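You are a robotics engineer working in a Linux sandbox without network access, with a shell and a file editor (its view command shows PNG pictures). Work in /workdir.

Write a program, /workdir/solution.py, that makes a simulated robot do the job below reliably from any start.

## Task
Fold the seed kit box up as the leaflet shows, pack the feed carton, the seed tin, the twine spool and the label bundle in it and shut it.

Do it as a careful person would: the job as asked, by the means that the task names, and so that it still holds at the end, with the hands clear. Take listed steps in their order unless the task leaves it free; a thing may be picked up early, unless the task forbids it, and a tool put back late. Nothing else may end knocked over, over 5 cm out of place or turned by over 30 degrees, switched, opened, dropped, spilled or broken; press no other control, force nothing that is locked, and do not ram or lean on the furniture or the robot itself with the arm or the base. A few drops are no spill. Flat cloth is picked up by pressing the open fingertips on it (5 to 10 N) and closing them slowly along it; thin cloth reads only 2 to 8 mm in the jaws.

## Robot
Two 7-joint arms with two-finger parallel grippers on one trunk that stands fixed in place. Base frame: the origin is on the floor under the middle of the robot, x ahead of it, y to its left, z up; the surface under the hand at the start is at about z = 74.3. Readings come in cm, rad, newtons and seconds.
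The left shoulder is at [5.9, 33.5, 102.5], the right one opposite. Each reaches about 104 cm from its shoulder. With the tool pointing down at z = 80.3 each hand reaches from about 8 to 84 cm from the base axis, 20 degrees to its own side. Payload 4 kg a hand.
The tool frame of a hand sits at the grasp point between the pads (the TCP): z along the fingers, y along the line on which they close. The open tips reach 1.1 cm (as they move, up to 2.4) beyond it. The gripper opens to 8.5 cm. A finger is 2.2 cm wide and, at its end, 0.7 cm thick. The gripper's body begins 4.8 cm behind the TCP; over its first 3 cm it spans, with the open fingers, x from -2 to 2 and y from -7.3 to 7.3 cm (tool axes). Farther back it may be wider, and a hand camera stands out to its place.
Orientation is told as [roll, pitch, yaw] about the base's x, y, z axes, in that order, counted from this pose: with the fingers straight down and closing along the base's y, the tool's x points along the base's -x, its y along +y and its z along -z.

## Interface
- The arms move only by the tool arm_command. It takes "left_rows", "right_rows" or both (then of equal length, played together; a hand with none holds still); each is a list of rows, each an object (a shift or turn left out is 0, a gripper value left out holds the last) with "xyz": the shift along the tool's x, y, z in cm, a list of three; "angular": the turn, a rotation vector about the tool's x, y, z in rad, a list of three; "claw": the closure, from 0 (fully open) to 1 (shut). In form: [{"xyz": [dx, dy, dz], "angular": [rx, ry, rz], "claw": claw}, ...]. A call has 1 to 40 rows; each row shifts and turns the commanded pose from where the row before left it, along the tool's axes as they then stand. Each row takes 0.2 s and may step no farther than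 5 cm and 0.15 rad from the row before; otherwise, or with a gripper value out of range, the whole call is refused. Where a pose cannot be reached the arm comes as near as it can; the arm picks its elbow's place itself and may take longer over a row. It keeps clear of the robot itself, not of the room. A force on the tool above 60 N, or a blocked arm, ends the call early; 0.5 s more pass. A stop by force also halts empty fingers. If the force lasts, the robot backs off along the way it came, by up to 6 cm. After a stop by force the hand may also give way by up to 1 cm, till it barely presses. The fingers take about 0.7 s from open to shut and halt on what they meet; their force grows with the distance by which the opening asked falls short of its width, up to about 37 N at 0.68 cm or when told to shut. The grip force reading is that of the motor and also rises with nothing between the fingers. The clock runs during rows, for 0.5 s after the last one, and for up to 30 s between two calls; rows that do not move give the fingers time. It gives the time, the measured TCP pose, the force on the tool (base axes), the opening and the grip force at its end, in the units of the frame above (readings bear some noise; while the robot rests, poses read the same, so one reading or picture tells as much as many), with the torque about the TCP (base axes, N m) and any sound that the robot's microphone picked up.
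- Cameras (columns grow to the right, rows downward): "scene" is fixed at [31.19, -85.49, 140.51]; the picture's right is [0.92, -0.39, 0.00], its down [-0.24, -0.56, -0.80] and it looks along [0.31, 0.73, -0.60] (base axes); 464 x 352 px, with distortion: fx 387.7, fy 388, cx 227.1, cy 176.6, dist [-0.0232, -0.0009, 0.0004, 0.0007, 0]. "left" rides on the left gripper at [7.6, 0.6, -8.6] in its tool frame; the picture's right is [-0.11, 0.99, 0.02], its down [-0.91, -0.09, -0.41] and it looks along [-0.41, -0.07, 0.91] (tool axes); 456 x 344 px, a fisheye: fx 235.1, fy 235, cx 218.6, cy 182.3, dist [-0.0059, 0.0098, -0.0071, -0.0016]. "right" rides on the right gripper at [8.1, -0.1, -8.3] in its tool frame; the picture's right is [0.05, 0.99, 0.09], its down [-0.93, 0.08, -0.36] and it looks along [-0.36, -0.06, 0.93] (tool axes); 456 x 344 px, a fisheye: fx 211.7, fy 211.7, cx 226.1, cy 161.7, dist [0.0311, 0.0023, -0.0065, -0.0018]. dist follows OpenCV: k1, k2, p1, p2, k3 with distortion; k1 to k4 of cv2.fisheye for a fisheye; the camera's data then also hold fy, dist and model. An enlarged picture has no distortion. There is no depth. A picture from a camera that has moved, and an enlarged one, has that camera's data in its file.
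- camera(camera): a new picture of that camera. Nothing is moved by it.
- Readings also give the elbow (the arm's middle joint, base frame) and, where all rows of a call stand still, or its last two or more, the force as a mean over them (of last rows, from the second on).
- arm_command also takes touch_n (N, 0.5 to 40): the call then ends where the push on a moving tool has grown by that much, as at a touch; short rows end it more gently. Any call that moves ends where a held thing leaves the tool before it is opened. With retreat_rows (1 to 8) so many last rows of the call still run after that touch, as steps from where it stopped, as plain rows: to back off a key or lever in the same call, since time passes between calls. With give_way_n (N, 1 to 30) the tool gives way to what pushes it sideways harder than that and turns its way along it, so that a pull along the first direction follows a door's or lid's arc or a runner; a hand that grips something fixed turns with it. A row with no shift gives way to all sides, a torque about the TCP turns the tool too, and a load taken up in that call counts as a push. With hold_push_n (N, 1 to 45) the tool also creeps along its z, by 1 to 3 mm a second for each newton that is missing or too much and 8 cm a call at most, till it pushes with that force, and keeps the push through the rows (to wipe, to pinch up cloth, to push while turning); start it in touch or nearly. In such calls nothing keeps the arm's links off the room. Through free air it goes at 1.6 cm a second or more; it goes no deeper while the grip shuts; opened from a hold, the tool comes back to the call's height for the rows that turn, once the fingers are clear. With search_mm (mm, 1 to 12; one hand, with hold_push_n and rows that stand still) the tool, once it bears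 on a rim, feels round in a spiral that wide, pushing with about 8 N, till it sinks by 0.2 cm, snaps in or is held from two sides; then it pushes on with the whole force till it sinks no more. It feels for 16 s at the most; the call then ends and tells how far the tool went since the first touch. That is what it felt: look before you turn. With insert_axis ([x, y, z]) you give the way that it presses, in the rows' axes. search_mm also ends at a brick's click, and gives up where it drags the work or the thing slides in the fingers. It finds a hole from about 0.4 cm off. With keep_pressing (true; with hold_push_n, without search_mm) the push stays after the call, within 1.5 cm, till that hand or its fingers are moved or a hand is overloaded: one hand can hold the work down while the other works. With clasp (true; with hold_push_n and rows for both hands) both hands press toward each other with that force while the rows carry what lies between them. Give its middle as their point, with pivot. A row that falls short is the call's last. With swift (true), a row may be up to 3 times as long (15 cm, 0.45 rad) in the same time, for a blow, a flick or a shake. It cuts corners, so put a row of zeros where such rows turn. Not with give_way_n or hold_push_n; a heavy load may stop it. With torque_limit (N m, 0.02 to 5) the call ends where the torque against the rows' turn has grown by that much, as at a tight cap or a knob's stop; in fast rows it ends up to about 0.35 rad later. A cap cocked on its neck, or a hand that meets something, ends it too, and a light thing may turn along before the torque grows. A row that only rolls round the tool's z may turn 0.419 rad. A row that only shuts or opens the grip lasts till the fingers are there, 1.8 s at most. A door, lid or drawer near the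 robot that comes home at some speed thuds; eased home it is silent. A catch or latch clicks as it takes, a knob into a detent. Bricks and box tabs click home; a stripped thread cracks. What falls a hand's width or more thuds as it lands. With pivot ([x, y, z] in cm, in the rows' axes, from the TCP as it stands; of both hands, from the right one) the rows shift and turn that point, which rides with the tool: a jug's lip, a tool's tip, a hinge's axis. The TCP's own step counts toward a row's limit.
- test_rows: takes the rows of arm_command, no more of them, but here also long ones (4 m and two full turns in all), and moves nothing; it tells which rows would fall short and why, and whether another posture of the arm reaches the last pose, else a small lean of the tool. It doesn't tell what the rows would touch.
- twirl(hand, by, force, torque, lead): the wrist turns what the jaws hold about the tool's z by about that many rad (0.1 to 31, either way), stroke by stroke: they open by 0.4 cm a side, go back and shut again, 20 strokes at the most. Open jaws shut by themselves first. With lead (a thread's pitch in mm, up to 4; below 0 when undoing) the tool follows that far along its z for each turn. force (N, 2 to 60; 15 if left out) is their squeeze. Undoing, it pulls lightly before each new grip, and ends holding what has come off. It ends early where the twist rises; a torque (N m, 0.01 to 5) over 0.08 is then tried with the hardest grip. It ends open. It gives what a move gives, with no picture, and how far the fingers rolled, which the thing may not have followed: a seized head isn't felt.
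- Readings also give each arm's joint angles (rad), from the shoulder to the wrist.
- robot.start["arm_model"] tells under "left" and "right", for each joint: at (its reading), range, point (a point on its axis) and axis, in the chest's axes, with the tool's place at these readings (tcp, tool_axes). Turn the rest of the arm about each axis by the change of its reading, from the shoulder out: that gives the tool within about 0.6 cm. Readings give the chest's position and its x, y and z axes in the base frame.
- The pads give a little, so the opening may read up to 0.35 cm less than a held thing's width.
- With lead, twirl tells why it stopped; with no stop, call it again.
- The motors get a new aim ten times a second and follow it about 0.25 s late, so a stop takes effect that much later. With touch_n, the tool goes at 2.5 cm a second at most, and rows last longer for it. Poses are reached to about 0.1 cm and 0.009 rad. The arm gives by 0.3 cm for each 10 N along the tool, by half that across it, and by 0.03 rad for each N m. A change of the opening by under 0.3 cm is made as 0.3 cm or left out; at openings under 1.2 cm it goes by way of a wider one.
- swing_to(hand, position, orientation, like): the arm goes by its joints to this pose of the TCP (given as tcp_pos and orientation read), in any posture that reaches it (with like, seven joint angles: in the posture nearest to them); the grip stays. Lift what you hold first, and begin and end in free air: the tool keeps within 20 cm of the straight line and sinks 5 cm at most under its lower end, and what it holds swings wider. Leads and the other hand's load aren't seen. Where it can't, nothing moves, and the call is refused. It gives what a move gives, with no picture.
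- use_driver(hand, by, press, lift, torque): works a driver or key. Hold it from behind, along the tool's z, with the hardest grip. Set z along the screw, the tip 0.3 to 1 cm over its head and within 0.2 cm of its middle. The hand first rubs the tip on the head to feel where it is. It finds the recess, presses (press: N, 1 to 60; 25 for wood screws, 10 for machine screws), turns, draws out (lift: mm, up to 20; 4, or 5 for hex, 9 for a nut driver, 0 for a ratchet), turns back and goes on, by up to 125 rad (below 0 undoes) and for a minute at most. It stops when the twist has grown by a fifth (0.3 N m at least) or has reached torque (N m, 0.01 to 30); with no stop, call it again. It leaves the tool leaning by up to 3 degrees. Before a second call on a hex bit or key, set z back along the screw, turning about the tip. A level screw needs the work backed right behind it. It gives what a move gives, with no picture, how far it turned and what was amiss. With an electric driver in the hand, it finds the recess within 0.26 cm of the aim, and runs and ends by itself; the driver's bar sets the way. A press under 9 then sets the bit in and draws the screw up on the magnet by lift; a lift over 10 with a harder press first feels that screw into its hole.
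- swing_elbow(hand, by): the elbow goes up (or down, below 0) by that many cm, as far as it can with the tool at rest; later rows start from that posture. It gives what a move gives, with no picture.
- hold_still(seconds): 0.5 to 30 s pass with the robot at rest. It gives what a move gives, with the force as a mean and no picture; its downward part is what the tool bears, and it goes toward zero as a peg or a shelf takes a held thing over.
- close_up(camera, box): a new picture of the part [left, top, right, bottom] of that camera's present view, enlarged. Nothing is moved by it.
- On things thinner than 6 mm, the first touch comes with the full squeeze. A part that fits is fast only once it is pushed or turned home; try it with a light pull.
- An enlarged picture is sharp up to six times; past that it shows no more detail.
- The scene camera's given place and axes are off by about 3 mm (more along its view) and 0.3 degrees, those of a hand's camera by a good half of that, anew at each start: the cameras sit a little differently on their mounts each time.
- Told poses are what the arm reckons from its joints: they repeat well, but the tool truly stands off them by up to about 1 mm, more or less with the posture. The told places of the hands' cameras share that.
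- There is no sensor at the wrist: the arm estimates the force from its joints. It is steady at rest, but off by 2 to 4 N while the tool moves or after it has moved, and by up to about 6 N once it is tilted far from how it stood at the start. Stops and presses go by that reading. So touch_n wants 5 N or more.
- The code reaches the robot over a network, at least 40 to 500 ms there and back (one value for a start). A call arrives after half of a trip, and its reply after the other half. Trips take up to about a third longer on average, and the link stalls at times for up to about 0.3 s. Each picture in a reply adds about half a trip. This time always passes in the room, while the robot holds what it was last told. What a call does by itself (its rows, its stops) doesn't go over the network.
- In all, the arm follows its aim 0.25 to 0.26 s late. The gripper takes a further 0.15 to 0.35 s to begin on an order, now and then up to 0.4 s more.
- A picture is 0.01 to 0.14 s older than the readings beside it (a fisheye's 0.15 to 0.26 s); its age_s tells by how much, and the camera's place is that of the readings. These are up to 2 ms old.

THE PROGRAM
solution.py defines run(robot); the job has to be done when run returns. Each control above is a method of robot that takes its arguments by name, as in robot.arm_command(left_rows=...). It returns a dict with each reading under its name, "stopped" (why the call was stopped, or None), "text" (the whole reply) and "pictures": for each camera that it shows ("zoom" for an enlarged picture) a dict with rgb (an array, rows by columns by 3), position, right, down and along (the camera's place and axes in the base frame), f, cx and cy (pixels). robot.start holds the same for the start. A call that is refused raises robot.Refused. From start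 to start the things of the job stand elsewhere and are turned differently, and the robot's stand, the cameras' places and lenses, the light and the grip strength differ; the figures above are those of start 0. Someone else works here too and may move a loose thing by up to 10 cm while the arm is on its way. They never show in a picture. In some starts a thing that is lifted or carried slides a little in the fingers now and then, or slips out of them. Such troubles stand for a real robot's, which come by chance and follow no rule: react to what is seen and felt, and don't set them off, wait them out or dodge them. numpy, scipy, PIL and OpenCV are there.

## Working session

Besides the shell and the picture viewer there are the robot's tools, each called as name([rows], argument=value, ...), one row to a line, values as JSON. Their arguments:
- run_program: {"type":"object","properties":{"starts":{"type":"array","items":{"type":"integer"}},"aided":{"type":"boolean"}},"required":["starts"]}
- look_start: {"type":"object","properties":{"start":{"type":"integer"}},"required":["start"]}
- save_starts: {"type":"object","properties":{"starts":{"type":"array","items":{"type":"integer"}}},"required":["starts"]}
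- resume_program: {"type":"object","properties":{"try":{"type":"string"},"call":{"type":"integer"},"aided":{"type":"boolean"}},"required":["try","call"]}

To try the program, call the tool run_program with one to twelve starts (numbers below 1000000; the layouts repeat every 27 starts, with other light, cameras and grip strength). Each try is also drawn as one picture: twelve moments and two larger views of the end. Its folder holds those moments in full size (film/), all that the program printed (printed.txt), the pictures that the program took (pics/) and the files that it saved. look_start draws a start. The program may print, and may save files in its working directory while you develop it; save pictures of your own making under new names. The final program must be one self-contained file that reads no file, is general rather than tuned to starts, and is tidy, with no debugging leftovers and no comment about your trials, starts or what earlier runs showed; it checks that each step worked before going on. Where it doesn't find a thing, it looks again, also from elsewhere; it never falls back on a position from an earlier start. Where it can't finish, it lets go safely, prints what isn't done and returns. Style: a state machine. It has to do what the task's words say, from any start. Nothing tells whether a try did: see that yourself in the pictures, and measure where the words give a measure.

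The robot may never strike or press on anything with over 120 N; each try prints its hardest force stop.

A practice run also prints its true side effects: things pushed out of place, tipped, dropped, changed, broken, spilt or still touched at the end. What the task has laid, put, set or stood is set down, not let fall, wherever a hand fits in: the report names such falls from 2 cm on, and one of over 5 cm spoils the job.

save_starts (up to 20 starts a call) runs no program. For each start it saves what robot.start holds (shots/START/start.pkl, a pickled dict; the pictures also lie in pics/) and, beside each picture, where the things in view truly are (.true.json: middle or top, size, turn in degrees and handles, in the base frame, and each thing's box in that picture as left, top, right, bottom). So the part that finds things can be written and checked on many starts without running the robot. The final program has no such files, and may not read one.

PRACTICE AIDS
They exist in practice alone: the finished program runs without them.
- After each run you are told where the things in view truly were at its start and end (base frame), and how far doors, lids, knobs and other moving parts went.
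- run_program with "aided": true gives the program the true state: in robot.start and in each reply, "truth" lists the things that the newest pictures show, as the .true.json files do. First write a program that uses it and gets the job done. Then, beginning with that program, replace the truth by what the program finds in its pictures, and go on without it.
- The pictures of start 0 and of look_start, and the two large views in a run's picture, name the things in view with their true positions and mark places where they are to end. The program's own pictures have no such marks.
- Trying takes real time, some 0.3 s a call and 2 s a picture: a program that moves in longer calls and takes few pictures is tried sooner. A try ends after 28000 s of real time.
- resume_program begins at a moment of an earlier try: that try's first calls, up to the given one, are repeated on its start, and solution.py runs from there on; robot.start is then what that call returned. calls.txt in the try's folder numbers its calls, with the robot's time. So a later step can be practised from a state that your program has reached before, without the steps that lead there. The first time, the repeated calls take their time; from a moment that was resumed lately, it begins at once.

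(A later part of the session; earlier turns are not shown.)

```bash
cd /workdir && ls && cat core.py
```

```text
core.py
exp.py
g.py
lib.py
mont.py
pics
rect.py
runs
shots
solution.py
start0
steps.py
top.py
v
import numpy as np, cv2, pickle, time
from PIL import Image
from scipy.spatial.transform import Rotation as Rot
R0=np.diag([-1.,1.,-1.])
D=np.radians
def rpyR(o): return Rot.from_euler('xyz',o).as_matrix()@R0
def rot(ax,deg): return Rot.from_euler(ax,deg,degrees=True).as_matrix()
def project(p,X):
    d=np.asarray(X,float)-np.asarray(p['position'])
    x,y,z=d@np.asarray(p['right']),d@np.asarray(p['down']),d@np.asarray(p['along'])
    m=p.get('model'); fy=p.get('fy',p['f'])
    if m=='fisheye':
        r=np.hypot(x,y)+1e-9; t=np.arctan2(r,z); k=p['dist']
        td=t*(1+k[0]*t**2+k[1]*t**4+k[2]*t**6+k[3]*t**8); a,b=x/r*td,y/r*td
    else:
        z=np.maximum(z,1e-3); a,b=x/z,y/z
        if m=='radial':
            k1,k2,p1,p2,k3=p['dist']; r2=a*a+b*b; g=1+k1*r2+k2*r2**2+k3*r2**3
            a,b=a*g+2*p1*a*b+p2*(r2+2*a*a),b*g+p1*(r2+2*b*b)+2*p2*a*b
    return np.stack([p['f']*a+p['cx'],fy*b+p['cy']],-1)
TIP=2.4
class Abort(Exception): pass
def run(robot):
    try: main(Bot(robot))
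    except Abort: pass
AB={'left side':'Ls','right side':'Rs','left front ear':'Lfe','right front ear':'Rfe','left back ear':'Lbe','right back ear':'Rbe','front wall':'F','wall top':'T','inner wall':'I','back wall':'B','lid':'Lid','lid flap':'Flap','left lid wing':'Lw','right lid wing':'Rw'}
def heading(R):
    q=Rot.from_matrix(R@R0).as_quat(); return np.degrees(2*np.arctan2(q[2],q[3]))
class Bot:
    def __init__(s,robot):
        s.robot=robot; s.r=robot.start; s.cmd={}; s.ang={}; s.things={}; s.scene=None; s.n=0
        s.o=np.zeros(3); s.B=np.eye(3)
        s.sync(); s.note(s.r)
    def sync(s,hands=('left','right')):
        for h in hands: s.cmd[h]=(np.array(s.r[h+'_tcp_pos']),rpyR(s.r[h+'_orientation']))
    def note(s,r):
        s.ang={}
        for t in r.get('truth',[]):
            s.things[t['name']]=t
            if 'now' in t: s.ang[AB[t['name'][13:]]]=t['now']
    def true_frame(s,z=None):
        t=s.things['seed kit box']; c=np.array(t['centre']); a=t['yaw']-90
        for k in ('lid flap','lid'):
            q=s.things.get('seed kit box '+k)
            if q and AB[k] in s.ang:
                d=c-np.array(q['pivot'])
                if np.hypot(*d[:2])>12: a=np.degrees(np.arctan2(d[1],d[0])); break
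        s.o=np.array([c[0],c[1],t['foot_top_z'][0] if z is None else z]); s.B=rot('z',a)
    def tip(s,h,cmd=False):
        p,R=s.cmd[h] if cmd else (np.array(s.r[h+'_tcp_pos']),rpyR(s.r[h+'_orientation']))
        return s.B.T@(p+TIP*R[:,2]-s.o)
    def ori(s,h): return s.B.T@s.cmd[h][1]
    def force(s,h): return s.B.T@np.array(s.r[h+'_contact_force'])
    def log(s,tag):
        b=s.things.get('seed kit box'); f=lambda a,n=2:' '.join(f'{x:.{n}f}' for x in a)
        print(f"#{s.n} {tag}: L {f(s.tip('left'))} ({f(s.force('left'),0)}) R {f(s.tip('right'))} ({f(s.force('right'),0)})",
              '' if b is None else f"box {f(s.B.T@(np.array(b['centre'])-s.o),1)} y{b['yaw']:.0f} t{b['tilt']}",' '.join(f'{k}{s.ang[k]:.0f}' for k in AB.values() if k in s.ang and abs(s.ang[k])>.6),(s.r.get('stopped') or '')[:110])
    def go(s,left=None,right=None,step=3.0,turn=0.13,rest=0,**kw):
        """waypoints (tip position in box frame, orientation or None, claw or None); both lists equally long"""
        W={h:(w if isinstance(w,list) else [w]) for h,w in (('left',left),('right',right)) if w is not None}
        rows={h:[] for h in W}; cur={h:s.cmd[h] for h in W}
        for k in range(max(map(len,W.values()))):
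            seg={}; n=1
            for h,w in W.items():
                q=tuple(w[min(k,len(w)-1)])+(None,None); p0,Ra=cur[h]
                Rb=Ra if q[1] is None else s.B@q[1]; t0=p0+TIP*Ra[:,2]; t1=t0 if q[0] is None else s.o+s.B@np.array(q[0],float)
                rv=Rot.from_matrix(Ra.T@Rb).as_rotvec()
                sg=1 if h=='left' else -1; ya,yb=[(sg*heading(R)+40)%360 for R in (Ra,Rb)]
                if abs(ya-yb)>150 and (Ra@rv)[2]*sg*(yb-ya)<0: rv=rv*(1-2*np.pi/np.linalg.norm(rv))
                seg[h]=(t0,t1,Ra,rv,q[2])
                n=max(n,int(np.ceil(max(np.linalg.norm(t1-t0)/step,np.linalg.norm(rv)/turn))))
            for h,(t0,t1,Ra,rv,claw) in seg.items():
                for i in range(1,n+1):
                    R=Ra@Rot.from_rotvec(rv*i/n).as_matrix(); p=t0+(t1-t0)*i/n-TIP*R[:,2]
                    row={'xyz':(cur[h][1].T@(p-cur[h][0])).tolist(),'angular':(rv/n).tolist()}
                    if claw is not None: row['claw']=float(claw)
                    rows[h].append(row); cur[h]=(p,R)
        for h in W: rows[h]+=[{'xyz':[0,0,0]}]*rest
        N=len(rows[h])
        for i in range(0,N,40):
            s.r=s.robot.arm_command(**{h+'_rows':rows[h][i:i+40] for h in W},**kw); s.n+=1; s.note(s.r)
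            for l in s.r['text'].split('\n'):
                if not l.startswith(('time_s','left_','right_','chest','left joints','right joints','stopped in','stops so far')): print('  TEXT',s.n,l[:260])
            if 'out of reach' in s.r['text'] or 'short by' in s.r['text'] or (s.r['stopped'] and 'touch_n' not in kw): s.log('ABORT'); s.snap(half=30); raise Abort
            if s.r['stopped']: s.sync(); return False
        s.cmd.update(cur)
        if 'hold_push_n' in kw: s.sync(W)
        return True
    def wait(s,t): s.r=s.robot.hold_still(seconds=t); s.n+=1; s.note(s.r)
    def cam(s,c):
        r=s.robot.camera(camera=c); s.n+=1; s.note(r); return r['pictures'][c]
    def snap(s,at=(0,0,3),half=18):
        if s.scene is None: s.scene=s.robot.start['pictures'].get('scene') or s.cam('scene')
        X=s.o+s.B@np.array(at,float); q=project(s.scene,X); w=half*s.scene['f']/np.linalg.norm(X-s.scene['position'])
        r=s.robot.close_up(camera='scene',box=[int(max(0,q[0]-w)),int(max(0,q[1]-.76*w)),int(min(463,q[0]+w)),int(min(351,q[1]+.76*w))]); s.n+=1; s.note(r)
def O(yaw=0,lu=0,lv=0):
    """tool down, camera side toward +v at yaw 0; the wrist leans toward +u by lu and toward +v by lv"""
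    return rot('x',-lv)@rot('y',lu)@rot('z',yaw-90)@R0
```

```bash
cd /workdir && cat steps.py exp.py lib.py mont.py && ls runs | tail -8
```

```text
def low(R): return abs(R[2,0])*1.05+abs(R[2,1])*.4
def shift(b,x,y,a):
    Ol,Or=O(20),O(-20); z=-.2
    b.go(left=([-15.6,13.6,8],Ol,1),right=([-15.6,-13.6,8],Or,1))
    b.go(left=([-15.6,13.6,.7],),right=([-15.6,-13.6,.7],),step=1.5)
    b.go(left=[([-15.6,13.6,z],),([-14.95,12.65,z],)],right=[([-15.6,-13.6,z],),([-14.8,-12.3,z],)],step=.4);b.log('notch')
    b.o=np.array([x,y,b.o[2]]);b.B=rot('z',a)
    b.go(left=([-14.95,12.65,z],Ol),right=([-14.8,-12.3,z],Or),step=.8,turn=.04);b.log('moved')
    b.go(left=[([-15.4,13.6,0],),([-15.4,13.6,1.5],),([-6,7,1.5],),([-6,7,0],)],step=1.5)
    b.go(right=[([-15.4,-13.6,0],),([-15.4,-13.6,8],)],left=[([-6,7,0],),([-6,7,8],)],step=1.5);b.log('off')
    if np.hypot(*(b.things['seed kit box']['centre']-b.o)[:2])>3: raise Abort
def hold(b,h,u,v,R,d=1.2):
    b.go(**{h:[([u,v,8],R,1),([u,v,.8],)]},step=2)
    b.go(**{h:([u,v,.27+low(R)-d],)},step=.4);b.log('hold')
def side_pose(s,th,u,yaw,lu,pre=0,m=1.1):
    tilt=np.interp(th,[30,80],[15,0]); t=D(th)
    if th<=90:
        L=5.32-pre
        v=9.65+L*np.cos(t)+.135*np.sin(t)-m*np.sin(D(tilt)); z=.135+L*np.sin(t)-.135*np.cos(t)-m*np.cos(D(tilt))
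    else:
        L=5.32-m; v=9.65+L*np.cos(t)+.135*np.sin(t); z=.135+L*np.sin(t)-.135*np.cos(t)
    return ([u,s*(v+1.05*np.cos(D(tilt))),z-1.05*np.sin(D(tilt))],O(yaw,lu,s*tilt))

def crease_side(b,s,yaw,a0):
    b.go(left=[side_pose(s,a,0,yaw,15,0,1.4) for a in np.linspace(a0,135,7)],step=1.2);b.wait(9);b.log('over')
    b.go(left=[side_pose(s,a,0,yaw,15,0,1.4) for a in np.linspace(135,65,6)]+[([0,s*14,9],O(yaw,15))],step=2);b.log('rel')
def near_side(b):
    b.go(left=([0,18,8],O(180,15,15)),right=([-10,-8,8],O(-180,-25)))
    hold(b,'right',0,-4,O(-180,-25))
    p,R=side_pose(1,0,0,180,15)
    b.go(left=([0,17.5,p[2]],R),step=1.5)
    b.go(left=[side_pose(1,th,0,180,15,np.interp(th,[20,60],[.3,0])) for th in range(0,81,8)],step=1);b.log('80')
    crease_side(b,1,180,85)
def far_side(b):
    b.go(right=([0,-4,3],),step=1)
    b.go(left=[([10,12,9],),([10,-12,9],O(10,15)),([0,-17,8],)])
    b.true_frame()
    hold(b,'right',0,3,O(-180,-25))
    R=O(10,15);z=low(R)-.25
    for push,A in ((.6,(2,4,6,8,11,14,18,22)),(.5,(2,4,6,8,11,14,18,22,27,32,38,45))):
        b.go(left=[([0,-17,1.5],R)],step=1.5)
        b.go(left=[([0,-17,z],R),([0,-16.02+push,z],)],step=.4);b.log('in')
        W=[]
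        for a in A:
            t1=15*min(1,a/14)
            W.append(([0,-(9.65+1.05+(5.32-push)*np.cos(D(a))),z+5.0*np.sin(D(a))-1.05*np.sin(D(t1))],O(10,15,-t1)))
        b.go(left=W,step=.6,rest=5);b.log('lifted')
    b.go(left=[side_pose(-1,th,0,10,15,np.interp(th,[20,60],[.3,0])) for th in range(56,81,8)],step=1);b.log('80')
    crease_side(b,-1,10,85)
def ear(b,h,e,s,to=155,r=4.0):
    R=O(180 if s>0 else 10*e,e*10); W=[]
    for a in np.linspace(-25,to,13):
        d=np.array([e*np.cos(D(a)),-s*np.sin(D(a)),0]); n=np.array([e*np.sin(D(a)),s*np.cos(D(a)),0])
        W.append((np.array([e*7.83,s*9.8,1.1])+r*d+n*(.135+1.05*abs(n[1])+.6*abs(n[0])),R))
    b.go(**{h:[(W[0][0]+[0,0,7],R),(W[0][0],)]})
    b.go(**{h:W},step=1.4);b.wait(7);b.log('ear')
    b.go(**{h:W[::-1][:8]+[(W[5][0]+[0,0,7],)]},step=2);b.log('rel')
def ext(w): return np.sqrt(5.715**2-(w/2-.49)**2)-3.29
def finger(P,R,w,d):
    """pose that puts the inner tip edge of the finger on side d (box frame direction) at P"""
    y=R[:,1]*np.sign(R[:,1]@d)
    return (np.array(P,float)-y*w/2+(2.4-ext(w))*R[:,2],R,1-w/8.5)
def raise_wall(b,h,e,to=75):
    W=[]
    for a in np.linspace(-8,to,10):
        R=O(180,e*np.interp(a,[0,60],[15,25]),30); t=D(a)
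        off=np.interp(a,[0,70],[1.3,1.0])
        W.append((np.array([e*(8.16+4.0*np.cos(t)+off*np.sin(t)),9.4,.135+4.0*np.sin(t)-off*np.cos(t)]),R))
    b.go(**{h:[([e*13,13,8],W[0][1]),(W[0][0]+[0,3,0],)]})
    b.go(**{h:W},step=.8,rest=5);b.log('raised')
    b.go(**{h:[(W[-1][0]+[e*2,4,0],),([e*16,14,12],)]},step=1.5);b.log('rel')
def roll(b):
    U=np.array([1.,0,0]); W=[]
    for a in (15,25,35,45,55,65,75,85):
        W.append(finger([8.16+9.9*np.cos(D(a))+.8,0,9.6*np.sin(D(a))],O(180,np.interp(a,[25,85],[45,38])),np.interp(a,[35,65],[0,5.2]),-U))
    b.go(left=[([23,12,12],W[0][1]),([23,0,8],),(W[0][0]+[3,0,0],)])
    W.append(finger([7,0,8.9],O(180,38),5.2,-U))
    W.append(finger([8.3,0,4.4],O(180,38),5.2,U))
    b.go(left=W,step=1);b.log('up');b.snap((8,0,3),14)
    for lam,z,w in ((20,4.3,4.8),(5,4.1,4.3),(0,3,3.5),(0,2.2,2.4),(0,2,1.6),(0,2,.9)):
        b.go(left=finger([8.3,0,z],O(180,lam),w,U),step=.4,turn=.07,rest=2);b.log((lam,z,w))
    b.go(left=(None,None,.7),rest=3);b.log('open')
    b.go(left=([7.8,0,10],),step=1.5);b.log('off')
def main(b):
    b.true_frame()
    shift(b,47.8,3,87)
    b.true_frame()
    near_side(b)
    b.snap((0,-6,0),16)
    far_side(b)
    b.true_frame()
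    b.go(right=([0,3,3],));hold(b,'right',-5,0,O(180,-30))
    ear(b,'left',1,-1);ear(b,'left',1,1)
    b.go(right=[([-5,0,8],),([-14,3,9],)])
    hold(b,'left',5,0,O(180,30))
    ear(b,'right',-1,-1);ear(b,'right',-1,1)
    b.go(left=[([5,0,8],),([14,3,9],)])
    b.snap((0,0,0),18);b.log('free')
import numpy as np, cv2
from scipy.spatial.transform import Rotation as Rot
R0=np.diag([-1.,1.,-1.])
def rpyR(o): return Rot.from_euler('xyz',o).as_matrix()@R0
def project(p,X):
    d=np.asarray(X,float)-np.asarray(p['position'])
    x,y,z=d@np.asarray(p['right']),d@np.asarray(p['down']),d@np.asarray(p['along'])
    m=p.get('model'); fy=p.get('fy',p['f'])
    if m=='fisheye':
        r=np.hypot(x,y)+1e-9; t=np.arctan2(r,z); k=p['dist']
        td=t*(1+k[0]*t**2+k[1]*t**4+k[2]*t**6+k[3]*t**8); a,b=x/r*td,y/r*td
    else:
        z=np.maximum(z,1e-3); a,b=x/z,y/z
        if m=='radial':
            k1,k2,p1,p2,k3=p['dist']; r2=a*a+b*b; g=1+k1*r2+k2*r2**2+k3*r2**3
            a,b=a*g+2*p1*a*b+p2*(r2+2*a*a),b*g+p1*(r2+2*b*b)+2*p2*a*b
    return np.stack([p['f']*a+p['cx'],fy*b+p['cy']],-1)
def load(path):
    import json
    from PIL import Image
    p=json.load(open(path+'.json')); p['rgb']=np.array(Image.open(path+'.png').convert('RGB')); return p
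import sys,glob
from PIL import Image,ImageDraw
# usage: mont.py out cols scale files...
out,cols,sc=sys.argv[1],int(sys.argv[2]),float(sys.argv[3]); fs=sys.argv[4:]
w,h=int(464*sc),int(352*sc)
W=Image.new('RGB',(w*cols,h*((len(fs)+cols-1)//cols)))
for i,f in enumerate(fs):
    im=Image.open(f).convert('RGB'); k=min(w/im.width,h/im.height); im=im.resize((int(im.width*k),int(im.height*k)),Image.LANCZOS)
    ImageDraw.Draw(im).text((3,3),f.split('/')[-1],fill=(255,0,0))
    W.paste(im,((i%cols)*w,(i//cols)*h))
W.save(out)
011_start17
012_start17
013_start17
014_start17
015_start17
016_start17
017_start17
018_start17
```

View /workdir/start0/pics/000_scene.png

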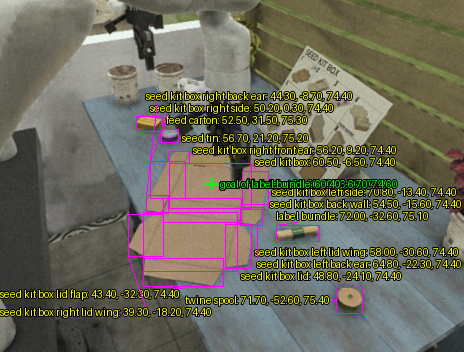

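```bash
cd /workdir && ls v runs/018_start17 runs/018_start17/pics runs/017_start17/pics; cat runs/018_start17/printed.txt; cat runs/017_start17/printed.txt | tail -30; cat top.py
```

```text
runs/017_start17/pics:
061_scene.json
061_scene.png
062_zoom.json
062_zoom.png

runs/018_start17:
calls.txt
film
film.png
pics
printed.txt
solution.py

runs/018_start17/pics:
000_left.json
000_left.png
000_right.json
000_right.png
000_scene.json
000_scene.png
021_zoom.json
021_zoom.png
074_zoom.json
074_zoom.png

v:
all.png
leaf.png
m.png
s0.png
s1.png
#3 notch: L -15.05 12.69 -0.04 (-0 0 5) R -14.84 -12.34 -0.04 (-3 -2 1) box 0.0 0.0 0.1 y163 t0  
#4 moved: L -14.99 12.68 -0.18 (1 -1 -1) R -14.80 -12.41 -0.04 (-2 -3 3) box 0.1 -0.4 0.1 y176 t0  
#6 off: L -6.08 7.03 8.03 (1 -1 1) R -15.39 -13.66 8.02 (0 -0 -0) box 0.1 -0.4 0.1 y176 t0  
#9 hold: L -0.03 18.05 8.04 (1 -1 -0) R 0.01 -4.08 0.30 (-6 3 15) box 0.1 -0.1 0.1 y176 t0  
#11 80: L -0.07 12.08 4.34 (0 5 3) R 0.16 -4.48 0.31 (-2 -0 14) box 0.1 -0.6 0.1 y176 t0 Rs70 
#13 over: L -0.07 8.08 3.18 (0 0 4) R 0.17 -4.48 0.31 (-2 -0 14) box 0.2 -0.6 0.1 y176 t0 Rs126 
#14 rel: L 0.00 14.03 8.99 (0 -1 -0) R 0.17 -4.48 0.31 (-2 -0 14) box 0.2 -0.6 0.1 y176 t0 Rs74 
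#19 hold: L -0.03 -16.58 8.10 (1 -0 1) R 0.05 2.96 0.30 (-8 3 17) box 0.0 0.0 0.1 y176 t0 Rs74 
#21 in: L 0.17 -15.96 0.13 (0 -8 1) R 0.10 2.99 0.30 (-7 4 16) box 0.1 0.1 0.1 y176 t0 Rs74 
#22 lifted: L 0.04 -15.06 1.46 (2 0 1) R 0.10 2.98 0.30 (-7 3 16) box 0.1 0.0 0.1 y176 t0 Rs74 
#24 in: L -0.06 -15.97 0.12 (-3 -9 1) R 0.13 2.98 0.31 (-6 3 16) box 0.1 0.0 0.1 y176 t0 Rs74 
#25 lifted: L -0.07 -14.12 3.16 (2 0 -0) R 0.18 3.04 0.30 (-5 3 16) box 0.2 0.1 0.1 y177 t0 Ls5 Rs74 
#26 80: L -0.05 -11.79 4.28 (1 -1 1) R 0.18 3.04 0.30 (-5 3 16) box 0.2 0.1 0.1 y177 t0 Ls5 Rs74 
#28 over: L -0.04 -7.95 3.02 (2 -0 0) R 0.19 3.01 0.30 (-5 3 16) box 0.2 0.1 0.1 y177 t0 Ls5 Rs74 
#29 rel: L -0.03 -14.02 8.96 (2 -0 0) R 0.20 3.00 0.30 (-4 2 16) box 0.2 0.1 0.1 y177 t0 Ls5 Rs74 
#32 hold: L -0.47 -14.10 8.99 (1 -1 0) R -4.97 -0.04 0.34 (-6 4 19) box -0.1 -0.0 0.1 y177 t0 Ls5 Rs74 
#35 ear: L 4.66 -6.83 1.08 (0 -0 0) R -4.92 -0.12 0.31 (-5 3 19) box 0.0 -0.1 0.1 y177 t0 Ls5 Rs74 
#36 rel: L 11.35 -7.50 8.10 (-0 -1 1) R -4.91 -0.13 0.31 (-4 3 19) box 0.0 -0.1 0.1 y177 t0 Ls5 Rs74 
#39 ear: L 4.74 6.96 1.15 (1 -2 0) R -4.88 -0.17 0.31 (-4 3 19) box 0.0 -0.1 0.1 y177 t0 Ls5 Rs71 Rfe156 
#40 rel: L 11.36 7.60 8.11 (0 0 0) R -4.87 -0.17 0.32 (-3 3 18) box 0.0 -0.1 0.1 y177 t0 Ls5 Rs69 Rfe89 
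#43 hold: L 4.94 0.04 0.31 (4 4 21) R -13.94 3.00 9.14 (-0 -1 -1) box 0.0 -0.1 0.1 y177 t0 Ls5 Rs69 Rfe89 
#46 ear: L 4.92 0.01 0.31 (4 3 21) R -4.66 -6.89 1.24 (-3 0 -1) box 0.0 -0.1 0.1 y177 t0 Ls5 Rs69 Rfe89 
#47 rel: L 4.92 0.01 0.31 (4 3 21) R -11.31 -7.60 8.22 (-2 1 -2) box 0.0 -0.1 0.1 y177 t0 Ls5 Rs69 Rfe89 
#50 ear: L 5.03 -0.17 0.31 (4 1 20) R -4.73 6.92 1.30 (-2 -2 -1) box 0.1 -0.4 0.1 y178 t0 Ls5 Rs70 Rfe89 Rbe159 
#51 rel: L 5.02 -0.17 0.31 (4 1 20) R -11.37 7.54 8.26 (0 0 -1) box 0.1 -0.4 0.1 y178 t0 Ls5 Rs68 Rfe89 Rbe92 
#53 free: L 13.94 3.08 9.02 (-0 0 2) R -11.36 7.51 8.22 (-1 -0 -1) box 0.1 -0.4 0.1 y178 t0 Rs68 Rfe89 Rbe92 
0 129.2 129.2 [1.3 2.4 3.2] [1.3 2.4 3.2] -> 65.6
0 131.5 131.5 [1.3 2.5 2.7] [1.3 2.5 2.7] -> 69.6
3 131.8 131.8 [0.9 2.5 2.6] [1.  2.4 2.2] -> 76.5
10 132.5 132.8 [-0.4  3.1  2.8] [-0.2  3.   2.8] -> 78.9
30 133.0 133.2 [2.4 3.5 1.2] [2.  3.5 1.2] -> 79.2
30 133.0 133.0 [1.  2.5 1.9] [0.7 2.4 1.4] -> 79.2
30 133.8 133.9 [1.7 3.2 1.3] [1.3 2.7 1.3] -> 79.6
#21 w: L 0.12 14.66 1.31 (1 -0 1) R -0.05 -4.06 0.32 (-1 -0 13) box 0.0 -0.1 0.1 y178 t0 Rs80 
#22 w: L 0.12 14.66 1.31 (1 -0 1) R -0.04 -4.04 0.32 (-1 0 13) box 0.1 0.0 0.1 y178 t0 Rs80 
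#25 ear: L 8.43 5.22 2.29 (2 -0 1) R -0.04 -4.04 0.32 (-1 0 13) box 0.1 0.0 0.1 y178 t0 Rs88 Rfe101 
#26 rel: L 10.97 5.30 8.38 (0 0 -0) R -0.04 -4.04 0.32 (-0 -0 13) box 0.1 0.0 0.1 y178 t0 Rs77 Rfe50 
#28 ear: L 5.16 6.25 2.34 (2 -0 0) R -0.04 -4.04 0.32 (-0 0 13) box 0.1 0.0 0.1 y178 t0 Rs75 Rfe142 
#29 rel: L 7.66 6.27 8.40 (1 0 -0) R -0.04 -4.04 0.32 (-1 0 14) box 0.1 0.0 0.1 y178 t0 Rs73 Rfe72 
from lib import *
import pickle
from PIL import Image
import json
S=3; out=[]
for s in range(20):
    d=pickle.load(open(f'shots/{s}/start.pkl','rb'))
    z=json.load(open(f'shots/{s}/pics/000_scene.true.json'))['things'][0]['foot_top_z'][0]
    Y,X=np.meshgrid(np.arange(70,-80,-1/S),np.arange(100,20,-1/S)); P=np.stack([X,Y,0*X+z],-1)
    ims=[]
    for c in ('left','right'):
        p=d['pictures'][c]; q=project(p,P).astype(np.float32); ims.append(cv2.remap(p['rgb'],q[...,0],q[...,1],cv2.INTER_LINEAR))
    m=(d['left_tcp_pos'][1]+d['right_tcp_pos'][1])/2
    im=np.where((Y>m)[...,None],*ims).copy()
    for x in (30,40,50,70): cv2.line(im,(200,(100-x)*S),(220,(100-x)*S),(255,0,0),1)
    cv2.putText(im,str(s),(3,15),0,.6,(255,255,0))
    out.append(im)
    print(s,d['left_tcp_pos'],d['left_orientation'],d['left_joint angles'][-1],d['right_tcp_pos'],d['right_orientation'],d['right_joint angles'][-1])
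Image.fromarray(np.vstack([np.hstack(out[i:i+4]) for i in range(0,20,4)])).save('v/m.png')
```

View /workdir/v/leaf.png

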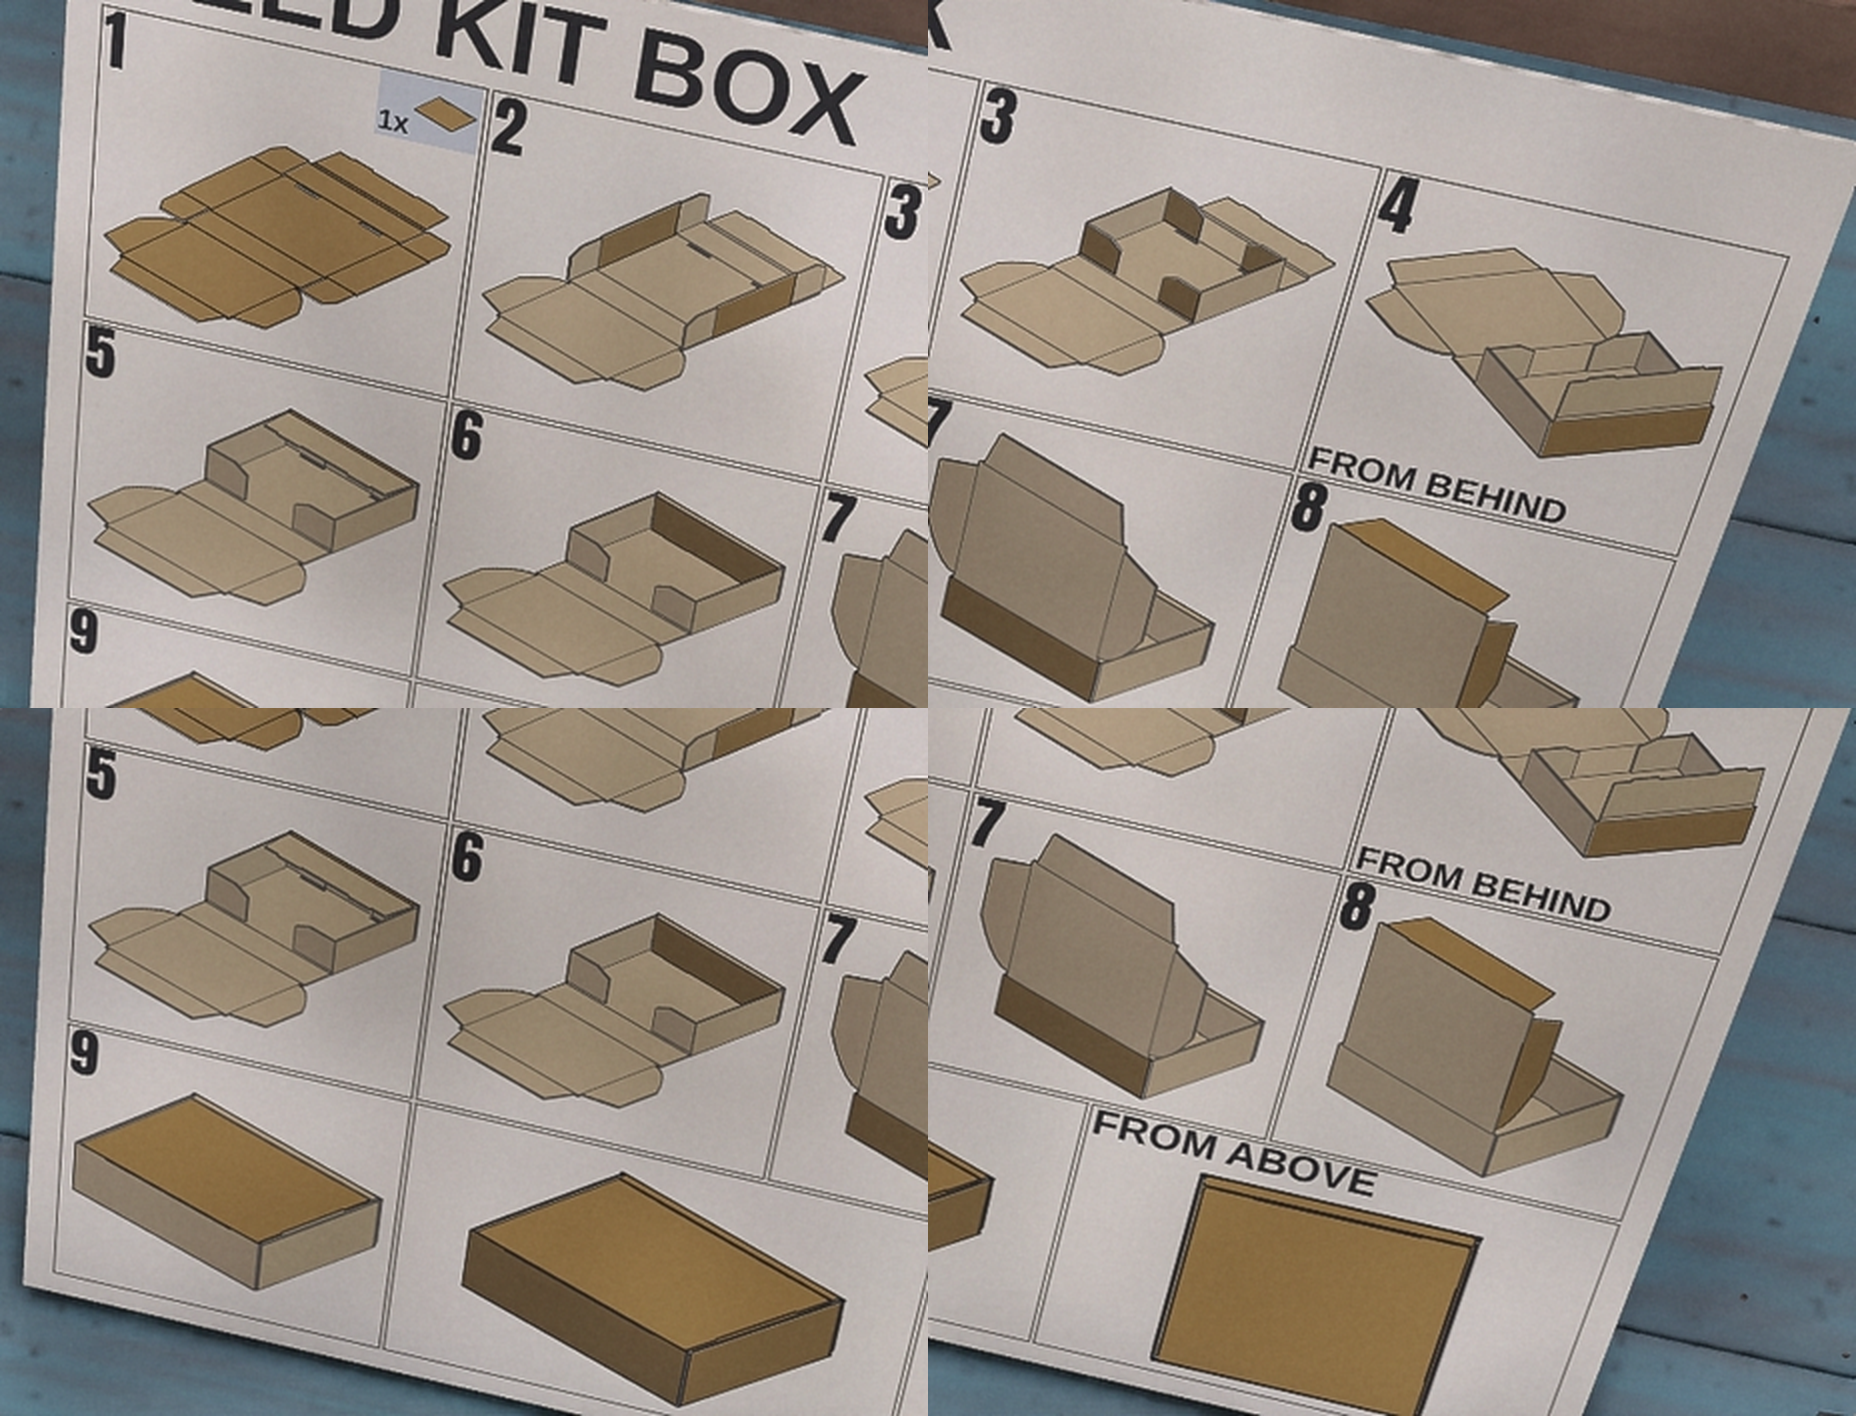

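```bash
cd /workdir && python3 top.py > /dev/null && cp v/m.png v/top.png
```

```text
(no output)
```

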